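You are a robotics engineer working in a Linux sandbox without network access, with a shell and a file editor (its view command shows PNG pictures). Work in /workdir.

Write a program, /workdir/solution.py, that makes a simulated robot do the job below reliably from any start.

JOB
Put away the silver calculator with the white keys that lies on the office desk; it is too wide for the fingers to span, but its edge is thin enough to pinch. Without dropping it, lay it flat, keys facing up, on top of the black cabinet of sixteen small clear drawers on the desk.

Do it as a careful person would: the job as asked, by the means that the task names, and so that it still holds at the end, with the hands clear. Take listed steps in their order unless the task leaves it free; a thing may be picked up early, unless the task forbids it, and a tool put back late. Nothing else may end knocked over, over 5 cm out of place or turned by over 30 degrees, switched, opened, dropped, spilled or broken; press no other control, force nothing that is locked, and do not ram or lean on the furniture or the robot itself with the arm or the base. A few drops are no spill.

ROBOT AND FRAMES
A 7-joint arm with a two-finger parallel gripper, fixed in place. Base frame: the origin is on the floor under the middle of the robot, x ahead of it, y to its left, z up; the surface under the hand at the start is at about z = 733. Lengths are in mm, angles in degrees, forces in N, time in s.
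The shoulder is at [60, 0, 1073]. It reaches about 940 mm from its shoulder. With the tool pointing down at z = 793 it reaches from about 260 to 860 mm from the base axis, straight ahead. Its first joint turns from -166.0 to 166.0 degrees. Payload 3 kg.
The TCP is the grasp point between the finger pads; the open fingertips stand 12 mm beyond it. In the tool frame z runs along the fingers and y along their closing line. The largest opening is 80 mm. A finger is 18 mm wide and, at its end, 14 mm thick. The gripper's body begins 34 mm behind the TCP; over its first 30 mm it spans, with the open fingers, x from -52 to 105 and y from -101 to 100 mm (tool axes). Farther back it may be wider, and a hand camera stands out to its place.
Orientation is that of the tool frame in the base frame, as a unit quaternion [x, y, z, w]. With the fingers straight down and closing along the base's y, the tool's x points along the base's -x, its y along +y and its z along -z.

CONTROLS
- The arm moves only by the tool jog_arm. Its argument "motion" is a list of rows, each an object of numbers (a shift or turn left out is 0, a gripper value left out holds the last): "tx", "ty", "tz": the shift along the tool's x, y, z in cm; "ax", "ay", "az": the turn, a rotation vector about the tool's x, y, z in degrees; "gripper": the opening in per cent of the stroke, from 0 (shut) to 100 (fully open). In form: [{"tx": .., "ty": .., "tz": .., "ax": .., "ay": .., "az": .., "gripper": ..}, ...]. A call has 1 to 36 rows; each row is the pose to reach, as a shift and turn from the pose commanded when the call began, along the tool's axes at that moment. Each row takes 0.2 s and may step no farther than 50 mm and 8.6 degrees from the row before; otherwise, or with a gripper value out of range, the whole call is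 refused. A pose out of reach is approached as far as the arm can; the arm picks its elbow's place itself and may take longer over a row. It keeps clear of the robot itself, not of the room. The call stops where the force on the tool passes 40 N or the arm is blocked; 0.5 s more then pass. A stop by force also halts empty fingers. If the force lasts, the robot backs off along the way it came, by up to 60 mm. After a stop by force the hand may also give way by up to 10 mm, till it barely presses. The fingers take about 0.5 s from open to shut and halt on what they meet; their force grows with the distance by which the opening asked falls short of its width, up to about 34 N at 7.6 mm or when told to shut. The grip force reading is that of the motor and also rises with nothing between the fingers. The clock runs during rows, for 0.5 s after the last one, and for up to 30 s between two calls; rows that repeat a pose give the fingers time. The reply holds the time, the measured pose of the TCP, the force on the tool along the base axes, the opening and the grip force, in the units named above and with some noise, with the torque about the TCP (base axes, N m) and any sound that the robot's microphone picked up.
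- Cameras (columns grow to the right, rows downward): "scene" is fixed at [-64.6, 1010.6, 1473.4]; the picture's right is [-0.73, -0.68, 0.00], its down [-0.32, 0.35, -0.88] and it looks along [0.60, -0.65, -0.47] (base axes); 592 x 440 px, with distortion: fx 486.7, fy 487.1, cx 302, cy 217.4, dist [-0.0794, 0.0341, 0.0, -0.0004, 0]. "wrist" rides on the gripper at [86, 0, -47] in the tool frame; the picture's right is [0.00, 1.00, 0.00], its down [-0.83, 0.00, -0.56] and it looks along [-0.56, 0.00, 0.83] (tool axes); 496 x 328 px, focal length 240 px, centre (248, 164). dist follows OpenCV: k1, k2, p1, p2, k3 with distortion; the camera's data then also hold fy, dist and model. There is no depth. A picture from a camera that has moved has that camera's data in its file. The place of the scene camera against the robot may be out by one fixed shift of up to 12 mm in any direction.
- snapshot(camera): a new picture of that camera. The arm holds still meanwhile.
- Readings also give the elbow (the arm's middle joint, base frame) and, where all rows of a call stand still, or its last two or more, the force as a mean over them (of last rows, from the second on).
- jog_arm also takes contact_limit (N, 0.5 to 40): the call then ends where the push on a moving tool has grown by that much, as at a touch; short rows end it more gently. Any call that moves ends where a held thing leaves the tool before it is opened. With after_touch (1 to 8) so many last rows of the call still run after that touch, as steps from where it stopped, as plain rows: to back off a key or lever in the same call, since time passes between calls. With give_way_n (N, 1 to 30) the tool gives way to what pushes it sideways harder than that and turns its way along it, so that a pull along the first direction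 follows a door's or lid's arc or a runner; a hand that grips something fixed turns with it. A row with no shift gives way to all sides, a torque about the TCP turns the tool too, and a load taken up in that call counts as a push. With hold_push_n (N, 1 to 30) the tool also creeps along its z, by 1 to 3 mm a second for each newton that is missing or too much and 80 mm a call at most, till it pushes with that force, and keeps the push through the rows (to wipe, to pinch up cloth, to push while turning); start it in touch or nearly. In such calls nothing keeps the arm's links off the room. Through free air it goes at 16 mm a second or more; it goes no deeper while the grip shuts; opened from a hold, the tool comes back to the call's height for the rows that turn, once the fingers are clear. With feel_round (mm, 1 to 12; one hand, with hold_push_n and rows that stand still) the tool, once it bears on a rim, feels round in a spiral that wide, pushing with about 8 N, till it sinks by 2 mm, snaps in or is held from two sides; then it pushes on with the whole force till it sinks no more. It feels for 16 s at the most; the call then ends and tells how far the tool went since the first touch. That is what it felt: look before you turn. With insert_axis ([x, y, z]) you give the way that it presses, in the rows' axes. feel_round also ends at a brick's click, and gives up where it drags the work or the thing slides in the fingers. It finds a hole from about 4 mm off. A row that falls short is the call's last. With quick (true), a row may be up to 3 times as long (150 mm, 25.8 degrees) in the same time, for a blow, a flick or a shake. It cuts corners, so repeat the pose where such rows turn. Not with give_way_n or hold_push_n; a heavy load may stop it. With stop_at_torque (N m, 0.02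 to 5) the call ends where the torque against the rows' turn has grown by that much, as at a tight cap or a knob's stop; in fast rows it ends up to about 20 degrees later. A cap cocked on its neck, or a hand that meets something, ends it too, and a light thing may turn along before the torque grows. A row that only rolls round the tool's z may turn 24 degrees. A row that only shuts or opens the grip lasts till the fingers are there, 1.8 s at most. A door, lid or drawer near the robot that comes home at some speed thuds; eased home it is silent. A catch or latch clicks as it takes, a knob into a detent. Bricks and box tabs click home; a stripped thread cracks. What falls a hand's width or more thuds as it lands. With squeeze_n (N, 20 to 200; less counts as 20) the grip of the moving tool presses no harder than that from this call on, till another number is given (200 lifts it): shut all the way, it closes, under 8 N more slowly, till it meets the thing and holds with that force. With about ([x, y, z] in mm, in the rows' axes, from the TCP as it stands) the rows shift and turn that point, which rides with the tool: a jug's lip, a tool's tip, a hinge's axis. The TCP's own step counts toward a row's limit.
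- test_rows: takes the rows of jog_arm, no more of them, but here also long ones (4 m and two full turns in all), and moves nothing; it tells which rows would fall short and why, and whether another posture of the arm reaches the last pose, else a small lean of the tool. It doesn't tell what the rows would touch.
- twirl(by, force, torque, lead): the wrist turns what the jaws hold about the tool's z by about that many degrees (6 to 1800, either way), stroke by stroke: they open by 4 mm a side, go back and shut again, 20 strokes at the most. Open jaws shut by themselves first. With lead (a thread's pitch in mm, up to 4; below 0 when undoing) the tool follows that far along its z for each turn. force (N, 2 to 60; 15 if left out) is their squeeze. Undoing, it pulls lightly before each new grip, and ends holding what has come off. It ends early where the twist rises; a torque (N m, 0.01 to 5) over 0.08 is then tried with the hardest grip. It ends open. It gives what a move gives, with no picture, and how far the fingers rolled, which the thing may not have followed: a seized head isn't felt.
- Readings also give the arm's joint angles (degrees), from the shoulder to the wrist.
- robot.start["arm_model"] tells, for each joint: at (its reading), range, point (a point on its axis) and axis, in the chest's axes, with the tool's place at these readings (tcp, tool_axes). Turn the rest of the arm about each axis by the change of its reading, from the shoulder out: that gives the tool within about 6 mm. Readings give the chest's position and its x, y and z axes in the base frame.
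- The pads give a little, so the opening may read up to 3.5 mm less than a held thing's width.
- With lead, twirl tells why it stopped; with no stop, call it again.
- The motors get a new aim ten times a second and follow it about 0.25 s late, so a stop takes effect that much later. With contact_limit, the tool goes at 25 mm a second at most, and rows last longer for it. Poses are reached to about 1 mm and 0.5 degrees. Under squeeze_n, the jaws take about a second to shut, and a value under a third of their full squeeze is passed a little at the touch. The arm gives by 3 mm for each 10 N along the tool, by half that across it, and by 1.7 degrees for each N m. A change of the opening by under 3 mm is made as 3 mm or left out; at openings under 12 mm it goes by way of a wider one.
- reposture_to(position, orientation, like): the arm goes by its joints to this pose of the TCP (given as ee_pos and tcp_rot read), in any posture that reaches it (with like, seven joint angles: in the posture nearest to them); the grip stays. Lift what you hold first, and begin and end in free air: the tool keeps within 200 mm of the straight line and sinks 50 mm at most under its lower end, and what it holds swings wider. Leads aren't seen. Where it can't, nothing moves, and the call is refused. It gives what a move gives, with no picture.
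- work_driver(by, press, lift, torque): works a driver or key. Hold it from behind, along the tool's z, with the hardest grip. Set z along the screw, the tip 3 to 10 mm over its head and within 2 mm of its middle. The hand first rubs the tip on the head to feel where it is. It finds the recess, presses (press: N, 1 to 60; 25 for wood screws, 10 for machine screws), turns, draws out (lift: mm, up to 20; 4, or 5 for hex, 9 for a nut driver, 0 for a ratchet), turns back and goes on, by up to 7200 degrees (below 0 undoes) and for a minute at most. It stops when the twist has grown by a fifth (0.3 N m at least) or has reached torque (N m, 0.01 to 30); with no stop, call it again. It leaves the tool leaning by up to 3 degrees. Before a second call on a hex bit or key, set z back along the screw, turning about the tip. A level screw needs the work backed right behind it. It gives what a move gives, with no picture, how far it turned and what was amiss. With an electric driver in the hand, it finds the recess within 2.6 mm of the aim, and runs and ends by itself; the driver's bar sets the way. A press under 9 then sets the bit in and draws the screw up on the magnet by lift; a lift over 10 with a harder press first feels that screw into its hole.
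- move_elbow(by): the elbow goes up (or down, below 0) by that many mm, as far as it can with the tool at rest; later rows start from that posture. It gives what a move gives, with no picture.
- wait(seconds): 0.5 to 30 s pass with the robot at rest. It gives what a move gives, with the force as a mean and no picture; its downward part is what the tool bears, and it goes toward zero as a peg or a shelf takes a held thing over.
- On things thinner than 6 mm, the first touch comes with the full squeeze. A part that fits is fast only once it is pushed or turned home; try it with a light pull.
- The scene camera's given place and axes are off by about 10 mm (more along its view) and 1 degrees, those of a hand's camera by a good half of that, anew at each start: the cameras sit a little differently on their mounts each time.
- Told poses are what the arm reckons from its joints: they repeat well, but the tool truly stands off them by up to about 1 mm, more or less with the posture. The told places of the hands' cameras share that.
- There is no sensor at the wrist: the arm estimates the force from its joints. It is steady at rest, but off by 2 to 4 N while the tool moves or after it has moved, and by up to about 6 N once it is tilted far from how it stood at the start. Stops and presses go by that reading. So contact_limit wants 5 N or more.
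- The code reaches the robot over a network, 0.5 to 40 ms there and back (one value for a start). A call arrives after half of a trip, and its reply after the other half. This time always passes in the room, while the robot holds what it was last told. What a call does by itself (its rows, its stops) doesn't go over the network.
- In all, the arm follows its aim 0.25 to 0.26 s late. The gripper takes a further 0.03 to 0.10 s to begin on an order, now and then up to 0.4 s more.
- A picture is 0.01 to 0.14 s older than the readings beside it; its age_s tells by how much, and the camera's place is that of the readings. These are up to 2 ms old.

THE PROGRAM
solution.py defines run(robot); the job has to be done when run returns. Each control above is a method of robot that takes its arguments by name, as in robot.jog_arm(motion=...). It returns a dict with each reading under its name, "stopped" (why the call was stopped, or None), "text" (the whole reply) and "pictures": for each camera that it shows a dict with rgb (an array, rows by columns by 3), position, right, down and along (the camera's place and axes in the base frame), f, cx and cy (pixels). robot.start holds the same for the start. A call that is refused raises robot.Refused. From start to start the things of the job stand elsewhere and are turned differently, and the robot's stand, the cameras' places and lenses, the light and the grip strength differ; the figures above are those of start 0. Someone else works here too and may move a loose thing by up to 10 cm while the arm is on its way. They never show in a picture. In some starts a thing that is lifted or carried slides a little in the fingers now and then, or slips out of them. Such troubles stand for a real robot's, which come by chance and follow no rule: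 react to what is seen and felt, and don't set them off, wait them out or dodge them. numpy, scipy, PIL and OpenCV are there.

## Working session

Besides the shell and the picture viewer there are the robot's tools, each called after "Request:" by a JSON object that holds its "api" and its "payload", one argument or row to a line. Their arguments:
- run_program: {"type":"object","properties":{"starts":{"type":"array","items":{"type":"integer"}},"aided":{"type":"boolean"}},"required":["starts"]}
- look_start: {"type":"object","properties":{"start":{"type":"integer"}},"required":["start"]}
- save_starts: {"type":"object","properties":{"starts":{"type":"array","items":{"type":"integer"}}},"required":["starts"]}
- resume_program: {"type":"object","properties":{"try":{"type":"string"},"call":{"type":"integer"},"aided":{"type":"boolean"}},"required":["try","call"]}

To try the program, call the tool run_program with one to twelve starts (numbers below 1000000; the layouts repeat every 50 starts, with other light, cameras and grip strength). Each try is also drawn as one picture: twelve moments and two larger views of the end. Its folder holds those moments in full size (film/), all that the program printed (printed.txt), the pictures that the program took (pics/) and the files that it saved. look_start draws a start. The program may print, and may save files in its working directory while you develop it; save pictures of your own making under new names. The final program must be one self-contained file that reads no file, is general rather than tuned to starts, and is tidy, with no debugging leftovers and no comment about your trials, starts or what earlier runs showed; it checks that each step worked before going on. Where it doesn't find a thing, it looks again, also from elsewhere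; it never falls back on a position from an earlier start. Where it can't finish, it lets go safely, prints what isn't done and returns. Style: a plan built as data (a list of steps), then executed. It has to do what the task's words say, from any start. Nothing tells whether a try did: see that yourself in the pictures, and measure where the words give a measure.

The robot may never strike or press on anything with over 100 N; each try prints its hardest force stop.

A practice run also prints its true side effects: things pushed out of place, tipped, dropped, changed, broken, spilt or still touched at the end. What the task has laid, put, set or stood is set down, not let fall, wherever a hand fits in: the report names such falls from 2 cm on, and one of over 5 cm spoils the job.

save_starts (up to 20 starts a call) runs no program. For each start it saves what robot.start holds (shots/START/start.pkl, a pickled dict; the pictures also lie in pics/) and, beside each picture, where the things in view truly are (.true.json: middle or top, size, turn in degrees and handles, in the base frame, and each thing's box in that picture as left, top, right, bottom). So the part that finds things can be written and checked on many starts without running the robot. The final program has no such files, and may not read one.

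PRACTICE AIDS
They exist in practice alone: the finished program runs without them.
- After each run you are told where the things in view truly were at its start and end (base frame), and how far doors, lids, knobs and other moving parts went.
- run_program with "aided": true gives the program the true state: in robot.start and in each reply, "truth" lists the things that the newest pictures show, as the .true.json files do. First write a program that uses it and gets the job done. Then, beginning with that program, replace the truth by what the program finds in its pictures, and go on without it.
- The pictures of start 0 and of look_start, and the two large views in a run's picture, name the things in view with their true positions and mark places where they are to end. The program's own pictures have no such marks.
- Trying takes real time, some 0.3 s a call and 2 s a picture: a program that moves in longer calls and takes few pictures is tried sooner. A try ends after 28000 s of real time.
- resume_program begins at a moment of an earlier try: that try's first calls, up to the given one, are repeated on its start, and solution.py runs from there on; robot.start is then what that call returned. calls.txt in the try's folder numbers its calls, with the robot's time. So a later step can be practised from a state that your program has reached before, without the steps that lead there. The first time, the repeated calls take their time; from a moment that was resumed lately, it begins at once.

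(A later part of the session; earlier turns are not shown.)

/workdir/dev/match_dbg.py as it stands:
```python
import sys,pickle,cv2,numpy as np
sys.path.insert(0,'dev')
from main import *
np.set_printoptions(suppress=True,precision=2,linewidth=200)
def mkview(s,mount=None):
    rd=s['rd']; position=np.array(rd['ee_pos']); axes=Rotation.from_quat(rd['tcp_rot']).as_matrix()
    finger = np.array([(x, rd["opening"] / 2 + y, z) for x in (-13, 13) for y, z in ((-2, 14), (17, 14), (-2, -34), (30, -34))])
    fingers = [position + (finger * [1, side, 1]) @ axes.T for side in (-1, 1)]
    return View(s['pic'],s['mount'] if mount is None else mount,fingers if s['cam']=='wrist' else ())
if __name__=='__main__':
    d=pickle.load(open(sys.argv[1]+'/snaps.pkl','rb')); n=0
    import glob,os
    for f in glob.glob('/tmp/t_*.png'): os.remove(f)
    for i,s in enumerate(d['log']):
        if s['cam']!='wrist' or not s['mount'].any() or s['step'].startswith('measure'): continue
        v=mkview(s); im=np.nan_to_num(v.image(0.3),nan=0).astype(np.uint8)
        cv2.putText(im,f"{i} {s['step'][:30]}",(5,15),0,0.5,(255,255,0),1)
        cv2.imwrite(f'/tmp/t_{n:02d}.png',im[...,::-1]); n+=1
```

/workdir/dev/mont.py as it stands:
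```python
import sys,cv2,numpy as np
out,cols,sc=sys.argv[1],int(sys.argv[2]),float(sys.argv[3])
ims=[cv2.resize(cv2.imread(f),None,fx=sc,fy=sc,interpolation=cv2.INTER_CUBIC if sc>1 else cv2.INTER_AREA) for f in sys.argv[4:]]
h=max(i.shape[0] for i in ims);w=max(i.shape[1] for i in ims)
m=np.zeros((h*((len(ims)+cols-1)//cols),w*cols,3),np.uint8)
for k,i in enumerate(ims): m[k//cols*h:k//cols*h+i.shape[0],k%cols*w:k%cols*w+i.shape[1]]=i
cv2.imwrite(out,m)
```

Request:
{"api": "run_program", "payload": {
  "starts": [0,1,2,3,4,5,6,7],
  "aided": true
}}

```text
start 0: the program ran to its end; ended at 187 s after 126 calls; force stops 2, the hardest at 40 N; side effects: none; picture: runs/009_start0/film.png
truly, at the start (base frame, mm): calculator middle [314.0, 394.0, 743.0], turned 52.0 degrees; spares cabinet top top [610.0, 563.0, 1033.0], turned -84.0 degrees; bill lamp switch middle [181.0, 790.0, 879.0], turned to -25.0 degrees (shut -25.0, open 25.0)
truly, at the end (base frame, mm): calculator middle [315.0, 395.0, 743.0], turned 52.0 degrees; spares cabinet top top [610.0, 563.0, 1033.0], turned -84.0 degrees; spare knob middle [569.0, 511.0, 975.0], turned -108.0 degrees; star nozzle middle [559.0, 607.0, 825.0], turned -30.0 degrees; third right spares cabinet drawer middle [620.0, 418.0, 834.0], slid to 0.0 (shut 0.0, open 125.0); third third spares cabinet drawer middle [610.0, 515.0, 834.0], slid to 0.0 (shut 0.0, open 125.0); bottom right spares cabinet drawer middle [620.0, 418.0, 761.0], slid to 0.0 (shut 0.0, open 125.0); second right spares cabinet drawer middle [620.0, 418.0, 907.0], slid to 0.0 (shut 0.0, open 125.0); red sealing ring middle [559.0, 607.0, 746.0], turned 5.0 degrees; bottom third spares cabinet drawer middle [610.0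, 515.0, 761.0], slid to 0.0 (shut 0.0, open 125.0); second third spares cabinet drawer middle [610.0, 515.0, 907.0], slid to 0.0 (shut 0.0, open 125.0); top right spares cabinet drawer middle [620.0, 418.0, 980.0], slid to 0.0 (shut 0.0, open 125.0); top third spares cabinet drawer middle [610.0, 515.0, 980.0], slid to 0.0 (shut 0.0, open 125.0); third second spares cabinet drawer middle [600.0, 611.0, 834.0], slid to 0.0 (shut 0.0, open 125.0); bottom second spares cabinet drawer middle [600.0, 611.0, 761.0], slid to 0.0 (shut 0.0, open 125.0); second second spares cabinet drawer middle [600.0, 611.0, 907.0], slid to 0.0 (shut 0.0, open 125.0)
truly, parts that move: bill lamp switch turns from -25 (shut) to 25 (open) degrees: -25 at the start, -25 to -25 on the way, -25 at the end; top third spares cabinet drawer slides from 0 (shut) to 125 (open) mm: 0 at the start, 0 to 0 on the way, 0 at the end; top second spares cabinet drawer slides from 0 (shut) to 125 (open) mm: 0 at the start, 0 to 0 on the way, 0 at the end; top right spares cabinet drawer slides from 0 (shut) to 125 (open) mm: 0 at the start, 0 to 0 on the way, 0 at the end; second third spares cabinet drawer slides from 0 (shut) to 125 (open) mm: 0 at the start, 0 to 0 on the way, 0 at the end; second second spares cabinet drawer slides from 0 (shut) to 125 (open) mm: 0 at the start, 0 to 0 on the way, 0 at the end; top left spares cabinet drawer slides from 0 (shut) to 125 (open) mm: 0 at the start, 0 to 0 on the way, 0 at the end; second right spares cabinet drawer slides from 0 (shut) to 125 (open) mm: 0 at the start, 0 to 0 on the way, 0 at the end
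Could not line the calculator up with the edge: the calculator has been moved
Could not line the calculator up with the edge: the calculator has been moved
Could not line the calculator up with the edge: the calculator has been moved
Could not line the calculator up with the edge: the calculator has been moved
Could not line the calculator up with the edge: the calculator has been moved
Could not line the calculator up with the edge: the calculator has been moved
Could not line the calculator up with the edge: the calculator has been moved
Could not line the calculator up with the edge: the calculator has been moved
Could not line the calculator up with the edge: the calculator has been moved
Not done: line the calculator up with the edge; push it part way over the edge; pinch its overhanging side; lift it; carry it to the cabinet; set it down across the top's front edge; push it fully onto the top

start 1: the program ran to its end; ended at 194 s after 126 calls; force stops 0; side effects: none; picture: runs/009_start1/film.png
truly, at the start (base frame, mm): calculator middle [31.0, 388.0, 738.0], turned -64.0 degrees; spares cabinet top top [134.0, 880.0, 1028.0], turned -6.0 degrees
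truly, at the end (base frame, mm): calculator middle [60.0, 430.0, 738.0], turned -63.0 degrees; spares cabinet top top [134.0, 880.0, 1028.0], turned -6.0 degrees; top office desk drawer middle [141.0, 518.0, 597.0], slid to 0.0 (shut 0.0, open 525.0); star nozzle middle [81.0, 839.0, 821.0], turned 48.0 degrees; spare knob middle [177.0, 829.0, 971.0], turned -30.0 degrees; hose fitting middle [-15.0, 848.0, 900.0], turned 55.0 degrees; third third spares cabinet drawer middle [182.0, 869.0, 830.0], slid to 0.0 (shut 0.0, open 125.0); third second spares cabinet drawer middle [85.0, 880.0, 830.0], slid to 0.0 (shut 0.0, open 125.0); bottom third spares cabinet drawer middle [182.0, 869.0, 757.0], slid to 0.0 (shut 0.0, open 125.0); rubber foot middle [276.0, 839.0, 894.0], turned 25.0 degrees; second third spares cabinet drawer middle [182.0, 869.0, 903.0], slid to 0.0 (shut 0.0, open 125.0); bottom second spares cabinet drawer middle [85.0, 880.0, 757.0], slid to 0.0 (shut 0.0, open 125.0); second second spares cabinet drawer middle [85.0, 880.0, 903.0], slid to 0.0 (shut 0.0, open 125.0)
truly, parts that move: top third spares cabinet drawer slides from 0 (shut) to 125 (open) mm: 0 at the start, 0 to 0 on the way, 0 at the end; top right spares cabinet drawer slides from 0 (shut) to 125 (open) mm: 0 at the start, 0 to 0 on the way, 0 at the end; top second spares cabinet drawer slides from 0 (shut) to 125 (open) mm: 0 at the start, 0 to 0 on the way, 0 at the end; second third spares cabinet drawer slides from 0 (shut) to 125 (open) mm: 0 at the start, 0 to 0 on the way, 0 at the end; bill lamp switch turns from -25 (shut) to 25 (open) degrees: -25 at the start, -25 to -25 on the way, -25 at the end; second right spares cabinet drawer slides from 0 (shut) to 125 (open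) mm: 0 at the start, 0 to 0 on the way, 0 at the end; second second spares cabinet drawer slides from 0 (shut) to 125 (open) mm: 0 at the start, 0 to 0 on the way, 0 at the end; top left spares cabinet drawer slides from 0 (shut) to 125 (open) mm: 0 at the start, 0 to 0 on the way, 0 at the end
Could not line the calculator up with the edge: the calculator has been moved
Could not line the calculator up with the edge: the calculator has been moved
Could not line the calculator up with the edge: the calculator has been moved
Could not line the calculator up with the edge: the calculator has been moved
Could not line the calculator up with the edge: the calculator has been moved
Could not line the calculator up with the edge: the calculator has been moved
Could not line the calculator up with the edge: the calculator has been moved
Could not line the calculator up with the edge: the calculator has been moved
Could not line the calculator up with the edge: the calculator has been moved
Not done: line the calculator up with the edge; push it part way over the edge; pinch its overhanging side; lift it; carry it to the cabinet; set it down across the top's front edge; push it fully onto the top

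start 2: the program ran to its end; ended at 129 s after 78 calls; force stops 0; side effects: none; picture: runs/009_start2/film.png
truly, at the start (base frame, mm): calculator middle [393.0, 394.0, 731.0], turned -169.0 degrees; spares cabinet top top [645.0, 624.0, 1021.0], turned -50.0 degrees; bill lamp switch middle [163.0, 576.0, 867.0], turned to -25.0 degrees (shut -25.0, open 25.0)
truly, at the end (base frame, mm): calculator middle [593.0, 687.0, 1031.0], turned 40.0 degrees; spares cabinet top top [645.0, 624.0, 1021.0], turned -50.0 degrees; top second spares cabinet drawer middle [610.0, 659.0, 969.0], slid to 0.0 (shut 0.0, open 125.0); top left spares cabinet drawer middle [548.0, 733.0, 969.0], slid to 0.0 (shut 0.0, open 125.0); top third spares cabinet drawer middle [672.0, 584.0, 969.0], slid to 0.0 (shut 0.0, open 125.0); second second spares cabinet drawer middle [610.0, 659.0, 896.0], slid to 0.0 (shut 0.0, open 125.0); second left spares cabinet drawer middle [548.0, 733.0, 896.0], slid to 0.0 (shut 0.0, open 125.0); second third spares cabinet drawer middle [672.0, 584.0, 896.0], slid to 0.0 (shut 0.0, open 125.0); top right spares cabinet drawer middle [734.0, 509.0, 969.0], slid to 0.0 (shut 0.0, open 125.0); third second spares cabinet drawer middle [610.0, 659.0, 823.0], slid to 0.0 (shut 0.0, open 125.0); third left spares cabinet drawer middle [548.0, 733.0, 823.0], slid to 0.0 (shut 0.0, open 125.0); second right spares cabinet drawer middle [734.0, 509.0, 896.0], slid to 0.0 (shut 0.0, open 125.0); third third spares cabinet drawer middle [672.0, 584.0, 823.0], slid to 0.0 (shut 0.0, open 125.0); third right spares cabinet drawer middle [734.0, 509.0, 823.0], slid to 0.0 (shut 0.0, open 125.0); bill lamp switch middle [163.0, 576.0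, 867.0], turned to -25.0 degrees (shut -25.0, open 25.0); bottom second spares cabinet drawer middle [610.0, 659.0, 750.0], slid to 0.0 (shut 0.0, open 125.0)
truly, parts that move: bill lamp switch turns from -25 (shut) to 25 (open) degrees: -25 at the start, -25 to -25 on the way, -25 at the end; top third spares cabinet drawer slides from 0 (shut) to 125 (open) mm: 0 at the start, 0 to 0 on the way, 0 at the end; top right spares cabinet drawer slides from 0 (shut) to 125 (open) mm: 0 at the start, 0 to 0 on the way, 0 at the end; top second spares cabinet drawer slides from 0 (shut) to 125 (open) mm: 0 at the start, 0 to 0 on the way, 0 at the end; second third spares cabinet drawer slides from 0 (shut) to 125 (open) mm: 0 at the start, 0 to 0 on the way, 0 at the end; second right spares cabinet drawer slides from 0 (shut) to 125 (open) mm: 0 at the start, 0 to 0 on the way, 0 at the end; second second spares cabinet drawer slides from 0 (shut) to 125 (open) mm: 0 at the start, 0 to 0 on the way, 0 at the end; top left spares cabinet drawer slides from 0 (shut) to 125 (open) mm: 0 at the start, 0 to 0 on the way, 0 at the end
The calculator lies flat, keys up, on top of the cabinet.

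start 3: the program ran to its end; ended at 146 s after 88 calls; force stops 0; side effects: none; picture: runs/009_start3/film.png
truly, at the start (base frame, mm): calculator middle [402.0, -80.0, 736.0], turned 159.0 degrees; spares cabinet top top [927.0, 72.0, 1026.0], turned -87.0 degrees
truly, at the end (base frame, mm): calculator middle [933.0, -5.0, 1036.0], turned -177.0 degrees; spares cabinet top top [927.0, 72.0, 1026.0], turned -87.0 degrees; top third spares cabinet drawer middle [925.0, 23.0, 973.0], slid to 0.0 (shut 0.0, open 125.0); top right spares cabinet drawer middle [931.0, -74.0, 973.0], slid to 0.0 (shut 0.0, open 125.0); top second spares cabinet drawer middle [919.0, 120.0, 973.0], slid to 0.0 (shut 0.0, open 125.0); second third spares cabinet drawer middle [925.0, 23.0, 900.0], slid to 0.0 (shut 0.0, open 125.0); second right spares cabinet drawer middle [931.0, -74.0, 900.0], slid to 0.0 (shut 0.0, open 125.0); second second spares cabinet drawer middle [919.0, 120.0, 900.0], slid to 0.0 (shut 0.0, open 125.0); top left spares cabinet drawer middle [913.0, 216.0, 973.0], slid to 0.0 (shut 0.0, open 125.0); third third spares cabinet drawer middle [925.0, 23.0, 827.0], slid to 0.0 (shut 0.0, open 125.0); third right spares cabinet drawer middle [931.0, -74.0, 827.0], slid to 0.0 (shut 0.0, open 125.0); second left spares cabinet drawer middle [913.0, 216.0, 900.0], slid to 0.0 (shut 0.0, open 125.0); third second spares cabinet drawer middle [919.0, 120.0, 827.0], slid to 0.0 (shut 0.0, open 125.0); third left spares cabinet drawer middle [913.0, 216.0, 827.0], slid to 0.0 (shut 0.0, open 125.0); bottom third spares cabinet drawer middle [925.0, 23.0, 754.0], slid to 0.0 (shut 0.0, open 125.0); bottom right spares cabinet drawer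 middle [931.0, -74.0, 754.0], slid to 0.0 (shut 0.0, open 125.0)
truly, parts that move: top third spares cabinet drawer slides from 0 (shut) to 125 (open) mm: 0 at the start, 0 to 0 on the way, 0 at the end; top right spares cabinet drawer slides from 0 (shut) to 125 (open) mm: 0 at the start, 0 to 0 on the way, 0 at the end; bill lamp switch turns from -25 (shut) to 25 (open) degrees: -25 at the start, -25 to -25 on the way, -25 at the end; top second spares cabinet drawer slides from 0 (shut) to 125 (open) mm: 0 at the start, 0 to 0 on the way, 0 at the end; second third spares cabinet drawer slides from 0 (shut) to 125 (open) mm: 0 at the start, 0 to 0 on the way, 0 at the end; second right spares cabinet drawer slides from 0 (shut) to 125 (open) mm: 0 at the start, 0 to 0 on the way, 0 at the end; second second spares cabinet drawer slides from 0 (shut) to 125 (open) mm: 0 at the start, 0 to 0 on the way, 0 at the end; top office desk drawer slides from 0 (shut) to 525 (open) mm: 0 at the start, 0 to 0 on the way, 0 at the end
The calculator lies flat, keys up, on top of the cabinet.

start 4: the program ran to its end; ended at 146 s after 90 calls; force stops 0; side effects: none; picture: runs/009_start4/film.png
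truly, at the start (base frame, mm): calculator middle [173.0, 403.0, 738.0], turned 49.0 degrees; spares cabinet top top [167.0, 868.0, 1028.0], turned -6.0 degrees; bill lamp switch middle [-145.0, 497.0, 874.0], turned to -25.0 degrees (shut -25.0, open 25.0)
truly, at the end (base frame, mm): calculator middle [246.0, 862.0, 1038.0], turned -95.0 degrees; spares cabinet top top [167.0, 868.0, 1028.0], turned -6.0 degrees; top third spares cabinet drawer middle [215.0, 858.0, 976.0], slid to 0.0 (shut 0.0, open 125.0); top right spares cabinet drawer middle [311.0, 847.0, 976.0], slid to 0.0 (shut 0.0, open 125.0); top second spares cabinet drawer middle [118.0, 868.0, 976.0], slid to 0.0 (shut 0.0, open 125.0); second third spares cabinet drawer middle [215.0, 858.0, 903.0], slid to 0.0 (shut 0.0, open 125.0); second right spares cabinet drawer middle [311.0, 847.0, 903.0], slid to 0.0 (shut 0.0, open 125.0); second second spares cabinet drawer middle [118.0, 868.0, 903.0], slid to 0.0 (shut 0.0, open 125.0); top left spares cabinet drawer middle [22.0, 878.0, 976.0], slid to 0.0 (shut 0.0, open 125.0); third third spares cabinet drawer middle [215.0, 858.0, 830.0], slid to 0.0 (shut 0.0, open 125.0); third right spares cabinet drawer middle [311.0, 847.0, 830.0], slid to 0.0 (shut 0.0, open 125.0); second left spares cabinet drawer middle [22.0, 878.0, 903.0], slid to 0.0 (shut 0.0, open 125.0); third second spares cabinet drawer middle [118.0, 868.0, 830.0], slid to 0.0 (shut 0.0, open 125.0); third left spares cabinet drawer middle [22.0, 878.0, 830.0], slid to 0.0 (shut 0.0, open 125.0); bottom third spares cabinet drawer middle [215.0, 858.0, 757.0], slid to 0.0 (shut 0.0, open 125.0); bottom right spares cabinet drawer middle [311.0, 847.0, 757.0], slid to 0.0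 (shut 0.0, open 125.0)
truly, parts that move: bill lamp switch turns from -25 (shut) to 25 (open) degrees: -25 at the start, -25 to -25 on the way, -25 at the end; top third spares cabinet drawer slides from 0 (shut) to 125 (open) mm: 0 at the start, 0 to 0 on the way, 0 at the end; top right spares cabinet drawer slides from 0 (shut) to 125 (open) mm: 0 at the start, 0 to 0 on the way, 0 at the end; top second spares cabinet drawer slides from 0 (shut) to 125 (open) mm: 0 at the start, 0 to 0 on the way, 0 at the end; second third spares cabinet drawer slides from 0 (shut) to 125 (open) mm: 0 at the start, 0 to 0 on the way, 0 at the end; second right spares cabinet drawer slides from 0 (shut) to 125 (open) mm: 0 at the start, 0 to 0 on the way, 0 at the end; second second spares cabinet drawer slides from 0 (shut) to 125 (open) mm: 0 at the start, 0 to 0 on the way, 0 at the end; third third spares cabinet drawer slides from 0 (shut) to 125 (open) mm: 0 at the start, 0 to 0 on the way, 0 at the end
Could not line the calculator up with the edge: the calculator has been moved
The calculator lies flat, keys up, on top of the cabinet.

start 5: the program ran to its end; ended at 141 s after 88 calls; force stops 0; side effects: none; picture: runs/009_start5/film.png
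truly, at the start (base frame, mm): calculator middle [168.0, 340.0, 746.0], turned 100.0 degrees; spares cabinet top top [51.0, 878.0, 1036.0], turned 2.0 degrees
truly, at the end (base frame, mm): calculator middle [132.0, 882.0, 1046.0], turned -88.0 degrees; spares cabinet top top [51.0, 878.0, 1036.0], turned 2.0 degrees; spare knob middle [101.0, 834.0, 979.0], turned -21.0 degrees; top third spares cabinet drawer middle [100.0, 875.0, 984.0], slid to 0.0 (shut 0.0, open 125.0); top right spares cabinet drawer middle [197.0, 879.0, 984.0], slid to 0.0 (shut 0.0, open 125.0); top second spares cabinet drawer middle [3.0, 871.0, 984.0], slid to 0.0 (shut 0.0, open 125.0); second third spares cabinet drawer middle [100.0, 875.0, 911.0], slid to 0.0 (shut 0.0, open 125.0); rubber foot middle [198.0, 858.0, 902.0], turned 33.0 degrees; second right spares cabinet drawer middle [197.0, 879.0, 911.0], slid to 0.0 (shut 0.0, open 125.0); second second spares cabinet drawer middle [3.0, 871.0, 911.0], slid to 0.0 (shut 0.0, open 125.0); top left spares cabinet drawer middle [-94.0, 867.0, 984.0], slid to 0.0 (shut 0.0, open 125.0); third third spares cabinet drawer middle [100.0, 875.0, 838.0], slid to 0.0 (shut 0.0, open 125.0); hose fitting middle [-92.0, 825.0, 908.0], turned 63.0 degrees; third right spares cabinet drawer middle [197.0, 879.0, 838.0], slid to 0.0 (shut 0.0, open 125.0); second left spares cabinet drawer middle [-94.0, 867.0, 911.0], slid to 0.0 (shut 0.0, open 125.0); star nozzle middle [4.0, 830.0, 829.0], turned 56.0 degrees
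truly, parts that move: top third spares cabinet drawer slides from 0 (shut) to 125 (open) mm: 0 at the start, 0 to 0 on the way, 0 at the end; top right spares cabinet drawer slides from 0 (shut) to 125 (open) mm: 0 at the start, 0 to 0 on the way, 0 at the end; top second spares cabinet drawer slides from 0 (shut) to 125 (open) mm: 0 at the start, 0 to 0 on the way, 0 at the end; bill lamp switch turns from -25 (shut) to 25 (open) degrees: -25 at the start, -25 to -25 on the way, -25 at the end; second third spares cabinet drawer slides from 0 (shut) to 125 (open) mm: 0 at the start, 0 to 0 on the way, 0 at the end; second right spares cabinet drawer slides from 0 (shut) to 125 (open) mm: 0 at the start, 0 to 0 on the way, 0 at the end; second second spares cabinet drawer slides from 0 (shut) to 125 (open) mm: 0 at the start, 0 to 0 on the way, 0 at the end; top left spares cabinet drawer slides from 0 (shut) to 125 (open) mm: 0 at the start, 0 to 0 on the way, 0 at the end
The calculator lies flat, keys up, on top of the cabinet.

start 6: the program ran to its end; ended at 153 s after 94 calls; force stops 1, the hardest at 40 N; side effects: none; picture: runs/009_start6/film.png
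truly, at the start (base frame, mm): calculator middle [186.0, 477.0, 735.0], turned 70.0 degrees; spares cabinet top top [189.0, 872.0, 1025.0], turned -6.0 degrees
truly, at the end (base frame, mm): calculator middle [268.0, 861.0, 1035.0], turned -95.0 degrees; spares cabinet top top [189.0, 872.0, 1025.0], turned -6.0 degrees; spare knob middle [232.0, 821.0, 968.0], turned -30.0 degrees; top third spares cabinet drawer middle [236.0, 862.0, 973.0], slid to 0.0 (shut 0.0, open 125.0); top right spares cabinet drawer middle [333.0, 851.0, 973.0], slid to 0.0 (shut 0.0, open 125.0); top second spares cabinet drawer middle [140.0, 873.0, 973.0], slid to 0.0 (shut 0.0, open 125.0); second third spares cabinet drawer middle [236.0, 862.0, 900.0], slid to 0.0 (shut 0.0, open 125.0); second right spares cabinet drawer middle [333.0, 851.0, 900.0], slid to 0.0 (shut 0.0, open 125.0); second second spares cabinet drawer middle [140.0, 873.0, 900.0], slid to 0.0 (shut 0.0, open 125.0); top left spares cabinet drawer middle [44.0, 884.0, 973.0], slid to 0.0 (shut 0.0, open 125.0); third third spares cabinet drawer middle [236.0, 862.0, 827.0], slid to 0.0 (shut 0.0, open 125.0); hose fitting middle [39.0, 842.0, 897.0], turned 55.0 degrees; third right spares cabinet drawer middle [333.0, 851.0, 827.0], slid to 0.0 (shut 0.0, open 125.0); second left spares cabinet drawer middle [44.0, 884.0, 900.0], slid to 0.0 (shut 0.0, open 125.0); star nozzle middle [135.0, 832.0, 818.0], turned 47.0 degrees; third second spares cabinet drawer middle [140.0, 873.0, 827.0], slid to 0.0 (shut 0.0, open 125.0)
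truly, parts that move: top third spares cabinet drawer slides from 0 (shut) to 125 (open) mm: 0 at the start, 0 to 0 on the way, 0 at the end; top right spares cabinet drawer slides from 0 (shut) to 125 (open) mm: 0 at the start, 0 to 0 on the way, 0 at the end; top second spares cabinet drawer slides from 0 (shut) to 125 (open) mm: 0 at the start, 0 to 0 on the way, 0 at the end; bill lamp switch turns from -25 (shut) to 25 (open) degrees: -25 at the start, -25 to -25 on the way, -25 at the end; second third spares cabinet drawer slides from 0 (shut) to 125 (open) mm: 0 at the start, 0 to 0 on the way, 0 at the end; second right spares cabinet drawer slides from 0 (shut) to 125 (open) mm: 0 at the start, 0 to 0 on the way, 0 at the end; second second spares cabinet drawer slides from 0 (shut) to 125 (open) mm: 0 at the start, 0 to 0 on the way, 0 at the end; top office desk drawer slides from 0 (shut) to 525 (open) mm: 0 at the start, 0 to 0 on the way, 0 at the end
Could not line the calculator up with the edge: the calculator has been moved
The calculator lies flat, keys up, on top of the cabinet.

start 7: the program ran to its end; ended at 114 s after 92 calls; force stops 0; side effects: none; picture: runs/009_start7/film.png
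truly, at the start (base frame, mm): calculator middle [347.0, 54.0, 744.0], turned -150.0 degrees; spares cabinet top top [900.0, -4.0, 1034.0], turned -87.0 degrees
truly, at the end (base frame, mm): calculator middle [347.0, 54.0, 744.0], turned -150.0 degrees; spares cabinet top top [900.0, -4.0, 1034.0], turned -87.0 degrees
truly, parts that move: top third spares cabinet drawer slides from 0 (shut) to 125 (open) mm: 0 at the start, 0 to 0 on the way, 0 at the end; top right spares cabinet drawer slides from 0 (shut) to 125 (open) mm: 0 at the start, 0 to 0 on the way, 0 at the end; bill lamp switch turns from -25 (shut) to 25 (open) degrees: -25 at the start, -25 to -25 on the way, -25 at the end; top second spares cabinet drawer slides from 0 (shut) to 125 (open) mm: 0 at the start, 0 to 0 on the way, 0 at the end; second third spares cabinet drawer slides from 0 (shut) to 125 (open) mm: 0 at the start, 0 to 0 on the way, 0 at the end; second right spares cabinet drawer slides from 0 (shut) to 125 (open) mm: 0 at the start, 0 to 0 on the way, 0 at the end; second second spares cabinet drawer slides from 0 (shut) to 125 (open) mm: 0 at the start, 0 to 0 on the way, 0 at the end; top office desk drawer slides from 0 (shut) to 525 (open) mm: 0 at the start, 0 to 0 on the way, 0 at the end
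Could not calibrate the hand camera: it found no way there; nothing moved
Could not calibrate the hand camera: it found no way there; nothing moved
Could not calibrate the hand camera: it found no way there; nothing moved
Could not calibrate the hand camera: it found no way there; nothing moved
Could not calibrate the hand camera: it found no way there; nothing moved
Could not calibrate the hand camera: it found no way there; nothing moved
Could not calibrate the hand camera: it found no way there; nothing moved
Could not calibrate the hand camera: it found no way there; nothing moved
Could not calibrate the hand camera: it found no way there; nothing moved
Not done: calibrate the hand camera; measure the cabinet; measure the desk's edges; find the calculator again; choose an edge of the desk; line the calculator up with the edge; push it part way over the edge; pinch its overhanging side; lift it; carry it to the cabinet; set it down across the top's front edge; push it fully onto the top
```

```bash
cd /workdir; for i in 0 1 2 3 4 5 6; do echo == $i; grep -E 'mount|berth|cab err|inhand' runs/009_start$i/log.txt | tr '\n' ' ' | tr -s ' '; echo; grep -A1 mount runs/009_start$i/log.txt | tail -1; grep 'match calc' runs/009_start$i/log.txt | awk '{printf "%s ",$3}'; echo; done; python dev/edge_dbg.py runs/009_start[0-6] | sed 's/array//g'
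```

```text
== 0
 cab err [8.7 1.8 6.5] 0.1 mount [-3.57, 2.92, -1.7, -0.22, -0.2, -0.21] 0.23 cab err [ 1. -0.5 -0.1] 0.6 berth [ 36.5 -611.8 0. ] 90 shoulder [ 497.1 -611.6 340. ] 
  calc err [-0.7  0.1  0.1] 0.3 true in cab [ 145.  -310.6   16.5] 136
0.94 0.93 0.47 0.94 0.94 0.45 0.94 0.93 0.46 0.94 0.93 0.46 0.94 0.93 0.45 0.94 0.93 0.43 0.94 0.94 0.45 0.94 0.93 0.44 0.94 0.93 0.44 
== 1
 cab err [-4.4 -5.7 7.2] -0.1 mount [-2.53, 4.91, -4.96, 0.57, 0.19, 0.5] 0.25 cab err [-2.4 -0.9 -1.3] -1.1 berth [ 267.2 -524.8 0. ] 90 shoulder [ 32.4 -883.4 343.8] 
  calc err [0.6 0.4 1.3] -0.3 true in cab [ -54.2 -505.9   17.2] -58
0.94 0.93 0.27 0.94 0.93 0.46 0.94 0.93 0.48 0.94 0.93 0.43 0.94 0.94 0.44 0.94 0.93 0.46 0.95 0.93 0.44 0.94 0.93 0.43 0.94 0.93 0.42 
== 2
 cab err [ 9. -8.8 5.5] 0.3 mount [-2.87, 2.99, -6.29, 0.28, -0.38, 0.87] 0.35 cab err [ 1.4 -1.6 -0.7] -0.7 berth [ 262.5 -462.5 0. ] 90 shoulder [ 114.2 -849.4 351.1] inhand [-0.5 1.3 35.4] yaw 0 tilt 1 inhand [-1.3 0.7 35.6] yaw 0 tilt 1 inhand [-1.2 2.3 35.7] yaw 0 tilt 11 
  calc err [-0.2 -1.2  0.7] -0.0 true in cab [  21.4 -349.7   15.5] -119
0.94 0.93 0.81 0.93 0.71 0.93 0.87 0.84 0.87 
== 3
 cab err [ 0.4 10.3 -5.4] -0.1 mount [-2.65, 0.5, 12.7, -0.76, -0.19, -0.38] 0.63 cab err [-1.3 -3.5 0.8] 0.4 berth [ 259.5 -528.7 0. ] 90 shoulder [ 19.7 -873.4 347.9] inhand [ 1.3 1.1 35.8] yaw 1 tilt 1 inhand [ 1.6 1.8 36. ] yaw 1 tilt 1 inhand [ 2.8 2. 36.1] yaw 0 tilt 20 
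  calc err [-0.4 -1.  -0.8] 0.3 true in cab [ 125.9 -521.7    4.6] -114
0.94 0.95 0.74 0.95 0.78 0.95 0.87 0.95 0.89 0.81 0.88 
== 4
 cab err [ 0.6 11.1 10.7] -0.5 mount [2.19, 2.97, -4.69, -0.17, 1.24, -0.68] 0.49 cab err [ 0.4 -3.5 -0.5] 1.0 berth [ 248.7 -529.8 0. ] 90 shoulder [ -30.5 -877.7 344.7] inhand [ 1.1 1.3 36.2] yaw 1 tilt 0 inhand [ 0.2 1.4 35.4] yaw 1 tilt 0 inhand [ 1.6 1.1 35.4] yaw 0 tilt 15 
  calc err [-0.9  0.4  0.5] 0.7 true in cab [  59.3 -450.2   20.7] 56
0.92 0.92 0.03 0.88 0.93 0.76 0.93 0.84 0.93 0.88 0.80 0.87 
== 5
 cab err [ 6.8 -5.9 -8.4] 0.2 mount [-2.7, 2.08, 12.86, -0.07, 0.2, -0.02] 0.64 cab err [-0.9 -3.6 -0.7] 0.0 berth [ 261.4 -525.7 0. ] 90 shoulder [ -22.7 -881.2 336.4] inhand [ 1.1 1.7 36.4] yaw 1 tilt 1 inhand [ 1. 1.3 36.4] yaw 1 tilt 1 inhand [ 0. 0.6 36.2] yaw 0 tilt 15 
  calc err [-0.4  0.2  0.7] -0.4 true in cab [ 103.4 -547.9    1.6] 98
0.91 0.93 0.75 0.92 0.84 0.92 0.89 0.92 0.88 0.79 0.87 
== 6
 cab err [-4.8 2.6 5.6] -0.8 mount [5.04, 2.46, 2.0, -0.45, 0.0, 0.19] 0.25 cab err [-0.3 -2.3 -0.5] -0.9 berth [ 262.1 -525.1 0. ] 90 shoulder [ -24.1 -883.4 347.4] inhand [-0.7 1.3 37.3] yaw 0 tilt 1 inhand [-0.5 2. 37.7] yaw 0 tilt 1 inhand [-0.1 2. 37.6] yaw 0 tilt 15 
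  calc err [-0.3  0.3  0.5] -0.6 true in cab [  39.2 -390.    15.6] 77
0.90 0.92 0.91 0.20 0.93 0.91 0.76 0.92 0.83 0.92 0.87 0.79 0.87 
009_start0 [(0.51, 1.0), (0.03, 1.0)] (([-609.9,    0.1]), ([260.5]), ([0.7, 0.4])) cab 0.93 [-0.1  0.5  0.1] 0.6 2.8
009_start1 [(0.47, 0.99), (0.01, 0.99)] (([-611.8,    1.3]), ([259.8]), ([-0.8, -1.5])) cab 0.91 [0.9 0.9 1.3] -1.1 2.7
009_start2 [(0.41, 0.99), (0.01, 0.98)] (([-612.1,    0.7]), ([253.7]), ([-0.8, -1.1])) cab 0.92 [-2.5  1.6  0.7] -0.7 3.0
009_start3 [(0.35, 1.0), (0.02, 0.98)] (([-609.2,   -0.8]), ([264.1]), ([ 0.2, -0.3])) cab 0.93 [ 1.8  3.5 -0.8] 0.4 3.1
009_start4 [(0.51, 1.0), (0.01, 1.0)] (([-609.8,    0.5]), ([257.4]), ([1.1, 0.4])) cab 0.92 [0.9 3.6 0.5] 1.0 2.8
009_start5 [(0.43, 0.98), (0.02, 0.99)] (([-607.8,    0.7]), ([262.5]), ([ 0.3, -0.4])) cab 0.92 [0.9 3.6 0.7] 0.0 2.7
009_start6 [(0.44, 1.0), (0.01, 0.96)] (([-610.5,    0.5]), ([254.4]), ([-0.5, -1.1])) cab 0.92 [-0.9  2.3  0.5] -0.9 2.7
```

```bash
cd /workdir && grep -A14 -m1 'line the calc' runs/009_start0/log.txt | cut -c1-260; grep -h -B2 -A2 '40 N' runs/009_start[06]/log.txt | cut -c1-280; head -20 runs/009_start7/log.txt | cut -c1-200
```

```text
> line the calculator up with the edge
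      reposture_to 40.1 [315.5, 395.5, 911.9] F [-2.7, -0.6, 1.2] op 80.1 0.0 q [ 70  11 -13 127   3  62  -2]  
    match calc 0.93 [313.  394.1 733.1] 52.5
      jog_arm 43.2 [315.2, 395.4, 911.9] F [-3.0, -0.5, 1.1] op 45.0 0.0 q [ 70  11 -13 127   3  62  -2]  
      reposture_to 46.3 [285.6, 414.7, 793.2] F [-1.2, 0.6, 2.7] op 45.0 0.1 q [ 62  20   0 142   1  18 -82]  
      jog_arm 47.6 [286.5, 414.3, 768.3] F [0.4, 0.0, 3.0] op 45.0 0.0 q [ 62  25  -1 140   0  15 -81]  
      jog_arm 49.3 [286.7, 415.6, 763.2] F [-0.4, -0.6, 0.1] op 45.0 0.1 q [ 62  26   0 140   0  14 -81] stopped in row 6: the force on the tool changed by as much as was asked; the commanded pose now lies on the row's line, as far along as the tool got 
    match calc 0.47 [313.6 394.  733.1] 52.1
  TROUBLE the calculator has been moved
      jog_arm 52.1 [286.5, 415.2, 833.3] F [-2.3, 0.9, -1.6] op 45.0 0.1 q [ 61  14   0 143   0  24 -81]  
> find the calculator again
      reposture_to 54.9 [215.7, 489.6, 1107.1] F [0.2, -0.1, 0.2] op 45.0 0.0 q [ 73  16  -1  91   0 108   0]  
    match calc 0.94 [313.7 394.  733.1] 52.4
  calc err [-0.3  0.   0.1] 0.4 true in cab [ 134.8 -314.     9.9] 135
> line the calculator up with the edge
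> find the cabinet
    match cab 0.91 [892.3  -4.8 726.5] -87.9
  cab err [-0.5  7.7  7.5] -0.9
> find the calculator
      reposture_to 6.5 [519.9, -101.3, 1099.9] F [-0.5, 0.2, 1.2] op 79.9 0.1 q [ -9   8  -3 102   0 104   0]  
    match calc 0.90 [336.   60.8 732.7] -150.2
  calc err [-11.    6.8  -1.3] -0.2 true in cab [ -78.5 -542.8   17.5] -62
> calibrate the hand camera
      reposture_to 11.8 [332.1, 61.9, 883.3] F [0.4, -0.5, 0.1] op 79.9 0.0 q [-25 -22  39 168  32  47  12]  
      reposture_to 15.5 [385.8, 68.0, 871.0] F [0.2, -0.4, 0.3] op 79.9 0.0 q [-30   7  41 144  -5  65   4]  
   REFUSED reposture_to it found no way there; nothing moved
> find the calculator
      reposture_to 19.6 [520.0, -100.6, 1100.0] F [-0.6, -1.2, 0.1] op 79.9 0.1 q [-44   9  34 102  -3 104   4]  
    match calc 0.90 [335.8  61.2 732.2] -150.2
  calc err [-11.2   7.2  -1.8] -0.2 true in cab [ -78.5 -542.8   17.5] -62
> calibrate the hand camera
      reposture_to 24.3 [331.6, 61.5, 882.5] F [0.2, -0.4, -0.7] op 79.9 0.0 q [-25 -22  39 168  33  47  12]  
      reposture_to 27.8 [386.4, 67.6, 871.2] F [0.1, -0.6, 1.7] op 79.9 0.1 q [-30   7  42 144  -5  65   4]  
   REFUSED reposture_to it found no way there; nothing moved
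> find the calculator
```

```bash
cd /workdir && grep -h -B3 -A1 'stopped' runs/009_start[06]/log.txt | grep -B3 -A1 'stopped' | grep -v 'changed by as much' | grep -B3 -A1 stopped | cut -c1-300; python dev/match_dbg.py runs/009_start0; cp /tmp/t_00.png /tmp/a0.png; cp /tmp/t_01.png /tmp/a1.png; python dev/match_dbg.py runs/009_start1; python dev/mont.py /tmp/m.png 3 1 /tmp/a0.png /tmp/a1.png /tmp/t_0[0134].png
```

```text
(no output)
```

View /tmp/m.png

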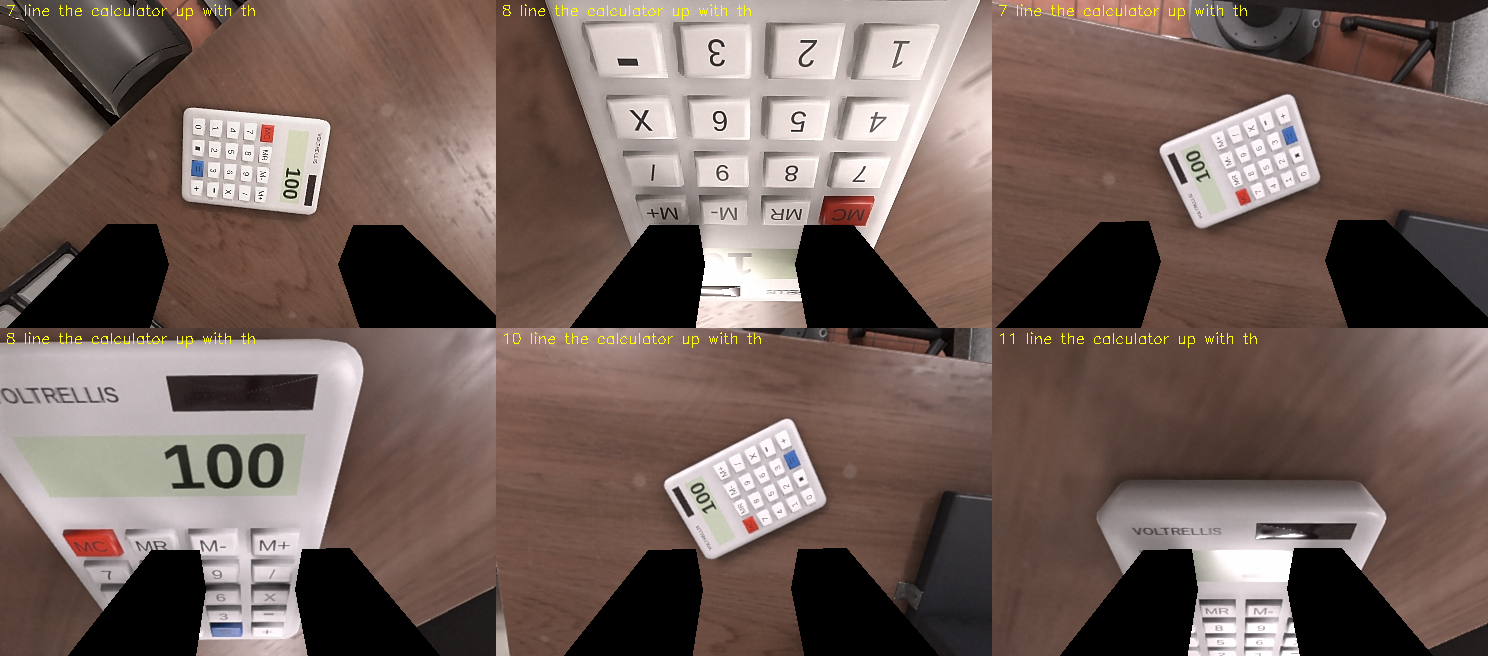

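```bash
cd /workdir && for i in 0 6; do grep 'stopped' runs/009_start$i/log.txt | sed 's/q \[[^]]*\]//' | cut -c1-190; echo; done; sed -n 30,40p runs/009_start6/calls.txt | cut -c1-250; sed -n 10,16p runs/009_start7/calls.txt | cut -c1-400
```

```text
      jog_arm 49.3 [286.7, 415.6, 763.2] F [-0.4, -0.6, 0.1] op 45.0 0.1  stopped in row 6: the force on the tool changed by as much as was asked; the commanded pose now lies on the row's li
      jog_arm 66.4 [286.5, 415.2, 763.4] F [-2.8, 1.0, 2.2] op 45.0 0.1  stopped in row 7: the force on the tool changed by as much as was asked; the commanded pose now lies on the row's lin
      jog_arm 83.5 [286.8, 415.9, 763.4] F [-1.3, 0.7, 1.3] op 45.0 0.2  stopped in row 7: the force on the tool changed by as much as was asked; the commanded pose now lies on the row's lin
      jog_arm 101.3 [286.7, 415.5, 763.2] F [-2.5, -1.4, 4.6] op 45.2 0.8  stopped in row 8: the force on the tool changed by as much as was asked; the commanded pose now lies on the row's l
      jog_arm 117.7 [286.9, 415.8, 763.1] F [-0.6, -0.2, 0.4] op 45.0 0.0  stopped in row 8: the force on the tool changed by as much as was asked; the commanded pose now lies on the row's l
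      jog_arm 134.2 [287.0, 415.6, 763.2] F [-2.2, 0.8, 2.5] op 45.0 0.0  stopped in row 7: the force on the tool changed by as much as was asked; the commanded pose now lies on the row's li
      jog_arm 151.0 [286.7, 415.4, 763.2] F [-1.4, 1.2, 2.4] op 45.0 0.1  stopped in row 8: the force on the tool changed by as much as was asked; the commanded pose now lies on the row's li
      jog_arm 167.5 [287.1, 415.8, 763.4] F [-2.0, -0.7, 2.2] op 45.0 0.1  stopped in row 6: the force on the tool changed by as much as was asked; the commanded pose now lies on the row's l
      jog_arm 184.2 [286.9, 416.0, 763.4] F [-2.9, -0.1, 2.3] op 45.0 0.1  stopped in row 7: the force on the tool changed by as much as was asked; the commanded pose now lies on the row's l

      jog_arm 53.0 [154.1, 488.5, 755.4] F [-0.3, 0.4, -0.5] op 45.0 0.1  stopped in row 8: the force on the tool changed by as much as was asked; the commanded pose now lies on the row's li
      jog_arm 70.6 [121.6, 427.0, 756.8] F [1.3, 0.0, -2.0] op 45.0 0.1  stopped in row 7: the force on the tool changed by as much as was asked; the commanded pose now lies on the row's lin

30 50.9 s jog_arm
31 53.0 s jog_arm
32 54.0 s wait
33 54.0 s snapshot
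34 56.0 s jog_arm
35 58.7 s reposture_to
36 59.7 s wait
37 59.8 s snapshot
38 62.5 s reposture_to
39 63.5 s wait
40 63.5 s snapshot
10 16.6 s wait
11 16.6 s snapshot
12 19.6 s reposture_to
13 20.6 s wait
14 20.6 s snapshot
15 24.3 s reposture_to
16 25.3 s wait
```

```bash
cd /workdir && sed -n '/line the calc/,$p' runs/009_start6/log.txt | cut -c1-140 | tr -s ' '; grep -c . runs/009_start6/calls.txt; grep -v -E '^[0-9]+ [0-9.]+ s [a-z_]+$' runs/009_start[06]/calls.txt
```

```text
> line the calculator up with the edge
 reposture_to 43.1 [186.9, 479.4, 905.1] F [1.8, -0.2, -3.6] op 80.0 0.0 q [ 72 15 3 122 -1 63 1] 
 match calc 0.91 [185.7 476.9 725.5] 69.5
 jog_arm 46.1 [187.1, 479.2, 905.0] F [1.7, -0.1, -3.7] op 45.0 0.0 q [ 72 15 3 122 -1 63 1] 
 reposture_to 49.6 [153.6, 488.9, 785.6] F [0.9, -0.4, -0.8] op 45.0 0.0 q [ 72 24 6 136 -8 20 -75] 
 jog_arm 50.9 [153.7, 489.3, 760.5] F [0.2, 0.0, 0.2] op 45.0 0.1 q [ 72 28 5 135 -8 16 -74] 
 jog_arm 53.0 [154.1, 488.5, 755.4] F [-0.3, 0.4, -0.5] op 45.0 0.1 q [ 72 29 5 135 -9 16 -74] stopped in row 8: the force on the 
 match calc 0.20 [155.2 486.8 725.5] 49.0
 TROUBLE the calculator has been moved
 jog_arm 56.0 [153.6, 488.0, 825.1] F [2.3, 0.7, -3.3] op 45.0 0.1 q [ 69 18 9 138 -6 24 -76] 
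> find the calculator again
 reposture_to 58.7 [224.5, 492.2, 1099.2] F [1.3, 0.8, -2.9] op 45.0 0.0 q [ 72 17 -1 90 0 107 0] 
 match calc 0.93 [152.7 414.5 725.5] 70.1
 calc err [-1.3 -0.5 0.5] 0.1 true in cab [ 19.6 -460.2 9.5] 77
> line the calculator up with the edge
 reposture_to 62.5 [154.4, 416.2, 905.1] F [0.9, 0.6, -2.3] op 45.0 0.1 q [ 73 5 4 136 -1 58 0] 
 match calc 0.91 [153.2 414.8 725.5] 70.4
 reposture_to 67.4 [120.9, 425.9, 785.2] F [0.8, 0.2, -1.0] op 45.0 0.0 q [ 61 19 16 148 -22 14 -62] 
 jog_arm 68.7 [121.1, 426.3, 760.9] F [0.6, -0.7, -1.8] op 45.0 0.0 q [ 64 24 12 147 -26 11 -59] 
 jog_arm 70.6 [121.6, 427.0, 756.8] F [1.3, 0.0, -2.0] op 45.0 0.1 q [ 65 24 12 146 -27 11 -59] stopped in row 7: the force on the t
 match calc 0.76 [152.1 415.8 725.5] 71.4
 jog_arm 75.9 [321.5, 364.8, 755.6] F [-1.5, 0.5, 7.0] op 44.8 0.1 q [ 52 25 2 144 -3 10 -27] 
 jog_arm 77.0 [321.2, 363.9, 820.9] F [1.0, -0.4, -1.7] op 45.0 0.1 q [ 51 13 3 147 -2 20 -27] 
 reposture_to 78.7 [319.3, 331.6, 905.1] F [1.8, 1.8, -1.6] op 45.0 0.1 q [ 52 4 0 138 0 58 0] 
 match calc 0.92 [316.9 332.7 725.5] -6.0
 calc err [0.9 0.7 0.5] 0.0 true in cab [ 190.4 -523.2 9.5] 1
> push it part way over the edge
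 jog_arm 82.0 [319.4, 331.5, 904.8] F [1.5, 1.6, -1.4] op 80.0 0.0 q [ 52 4 0 138 0 58 0] 
 reposture_to 85.1 [247.0, 340.9, 796.8] F [2.5, 0.8, -1.1] op 80.0 0.0 q [ 43 13 14 157 -16 12 -100] 
 jog_arm 87.8 [246.7, 341.6, 741.8] F [0.4, 0.2, -0.1] op 80.0 0.1 q [ 52 24 3 153 -25 3 -92] 
 match calc 0.83 [316.6 332.1 725.5] -6.6
 jog_arm 92.9 [312.8, 334.3, 742.4] F [-1.1, -1.1, -2.3] op 80.0 0.0 q [ 40 26 8 148 -25 8 -102] 
 jog_arm 93.6 [305.0, 334.9, 742.3] F [0.8, -1.5, -2.7] op 80.0 0.0 q [ 41 26 7 148 -26 7 -100] 
 jog_arm 94.7 [304.9, 335.1, 802.1] F [0.6, -0.6, -2.1] op 80.0 0.1 q [ 31 14 19 152 -17 16 -107] 
 reposture_to 98.0 [372.7, 324.6, 905.2] F [1.8, 0.8, -1.2] op 80.0 0.0 q [ 44 9 2 132 0 60 0] 
 match calc 0.92 [371.8 326. 725.5] -6.5
 calc err [0.8 0. 0.5] 0.5 true in cab [ 245.7 -522.6 9.5] 0
> pinch its overhanging side
 jog_arm 100.8 [372.8, 324.5, 905.0] F [2.0, 0.6, -1.1] op 64.0 0.0 q [ 44 9 2 132 0 60 0] 
 reposture_to 103.1 [426.9, 319.2, 905.6] F [0.7, 2.6, -0.9] op 64.0 0.0 q [ 19 51 7 86 37 124 -61] 
 reposture_to 104.7 [455.0, 316.0, 736.0] F [0.1, 1.4, -0.4] op 64.0 0.0 q [ 21 81 4 56 36 125 -64] 
 jog_arm 107.6 [407.9, 320.9, 735.0] F [2.3, 1.0, -2.7] op 64.0 0.1 q [ 23 73 4 73 35 117 -68] 
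 jog_arm 109.3 [408.0, 320.9, 734.9] F [2.3, 0.9, -2.7] op 30.0 0.1 q [ 23 73 4 73 35 117 -68] 
 jog_arm 111.8 [408.0, 320.9, 734.8] F [2.3, 0.9, -2.7] op 16.4 18.0 q [ 23 73 4 73 35 117 -68] 
 inhand [-0.7 1.3 37.3] yaw 0 tilt 1
> lift it
 jog_arm 115.4 [408.4, 321.0, 885.1] F [1.3, 2.1, -4.4] op 16.4 18.6 q [ 22 51 4 89 37 121 -64] 
 inhand [-0.5 2. 37.7] yaw 0 tilt 1
> carry it to the cabinet
 reposture_to 117.6 [269.0, 532.0, 1055.5] F [-0.6, 1.7, -5.0] op 16.4 18.4 q [ 62 24 -18 111 82 107 -47] 
 reposture_to 120.5 [257.5, 770.4, 1091.8] F [1.9, -1.3, -3.6] op 16.4 18.0 q [ 94 31 -20 87 145 16 -48] 
 inhand [-0.1 2. 37.6] yaw 0 tilt 15
> set it down across the top's front edge
 jog_arm 123.5 [257.8, 771.2, 1058.2] F [-0.9, -2.1, -3.7] op 16.4 18.7 q [ 95 33 -22 89 150 19 -52] 
 jog_arm 126.6 [257.9, 771.7, 1057.6] F [-1.3, -1.5, -3.4] op 56.0 0.1 q [ 95 33 -22 88 150 18 -52] 
 jog_arm 128.2 [257.8, 771.7, 1045.4] F [-0.4, -0.6, -2.4] op 55.8 0.1 q [ 95 34 -22 89 152 20 -53] 
 jog_arm 130.5 [249.8, 701.7, 1045.6] F [1.2, 1.6, -2.9] op 55.8 0.1 q [ 98 22 -24 107 156 25 -62] 
 calc err [ -0.6 -5.9 -48.5] -179.9 true in cab [ 79.9 -58.1 358.5] -90
> push it fully onto the top
 reposture_to 135.3 [251.0, 715.4, 1156.2] F [1.1, -0.2, -1.7] op 55.8 0.0 q [ 36 19 41 110 -15 1 -180] 
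 match calc 0.87 [ 261.9 802.7 1025.5] -96.6
 jog_arm 138.3 [251.0, 715.4, 1156.0] F [1.1, -0.3, -1.7] op 79.8 0.0 q [ 36 19 41 110 -15 1 -180] 
 reposture_to 140.0 [253.1, 729.1, 1099.4] F [1.6, -0.1, -0.6] op 79.8 0.1 q [ 43 29 39 89 -20 44 -177] 
 jog_arm 142.8 [253.1, 730.2, 1045.3] F [0.8, -0.1, -0.8] op 79.8 0.0 q [ 44 32 37 93 -24 37 -175] 
 match calc 0.79 [ 263.1 803.4 1025.5] -96.7
 jog_arm 148.0 [260.8, 798.7, 1046.8] F [1.8, -3.7, 1.7] op 79.8 0.0 q [ 53 46 34 69 -26 47 -176] 
 jog_arm 148.7 [260.1, 791.0, 1044.3] F [0.7, -0.3, -2.1] op 79.8 0.0 q [ 52 44 34 72 -26 46 -176] 
 jog_arm 149.8 [260.0, 790.2, 1104.9] F [-0.8, 0.5, -2.2] op 79.8 0.0 q [ 52 42 36 67 -25 53 -177] 
 reposture_to 151.6 [251.0, 715.8, 1155.8] F [0.3, 0.3, -1.5] op 79.8 0.1 q [ 32 20 46 104 -18 17 -178] 
 match calc 0.87 [ 268.7 860.5 1025.5] -95.2
 calc err [ 0.7 -0.5 0.5] -0.2 true in cab [ 79.4 -3.7 309.5] -88
94
```

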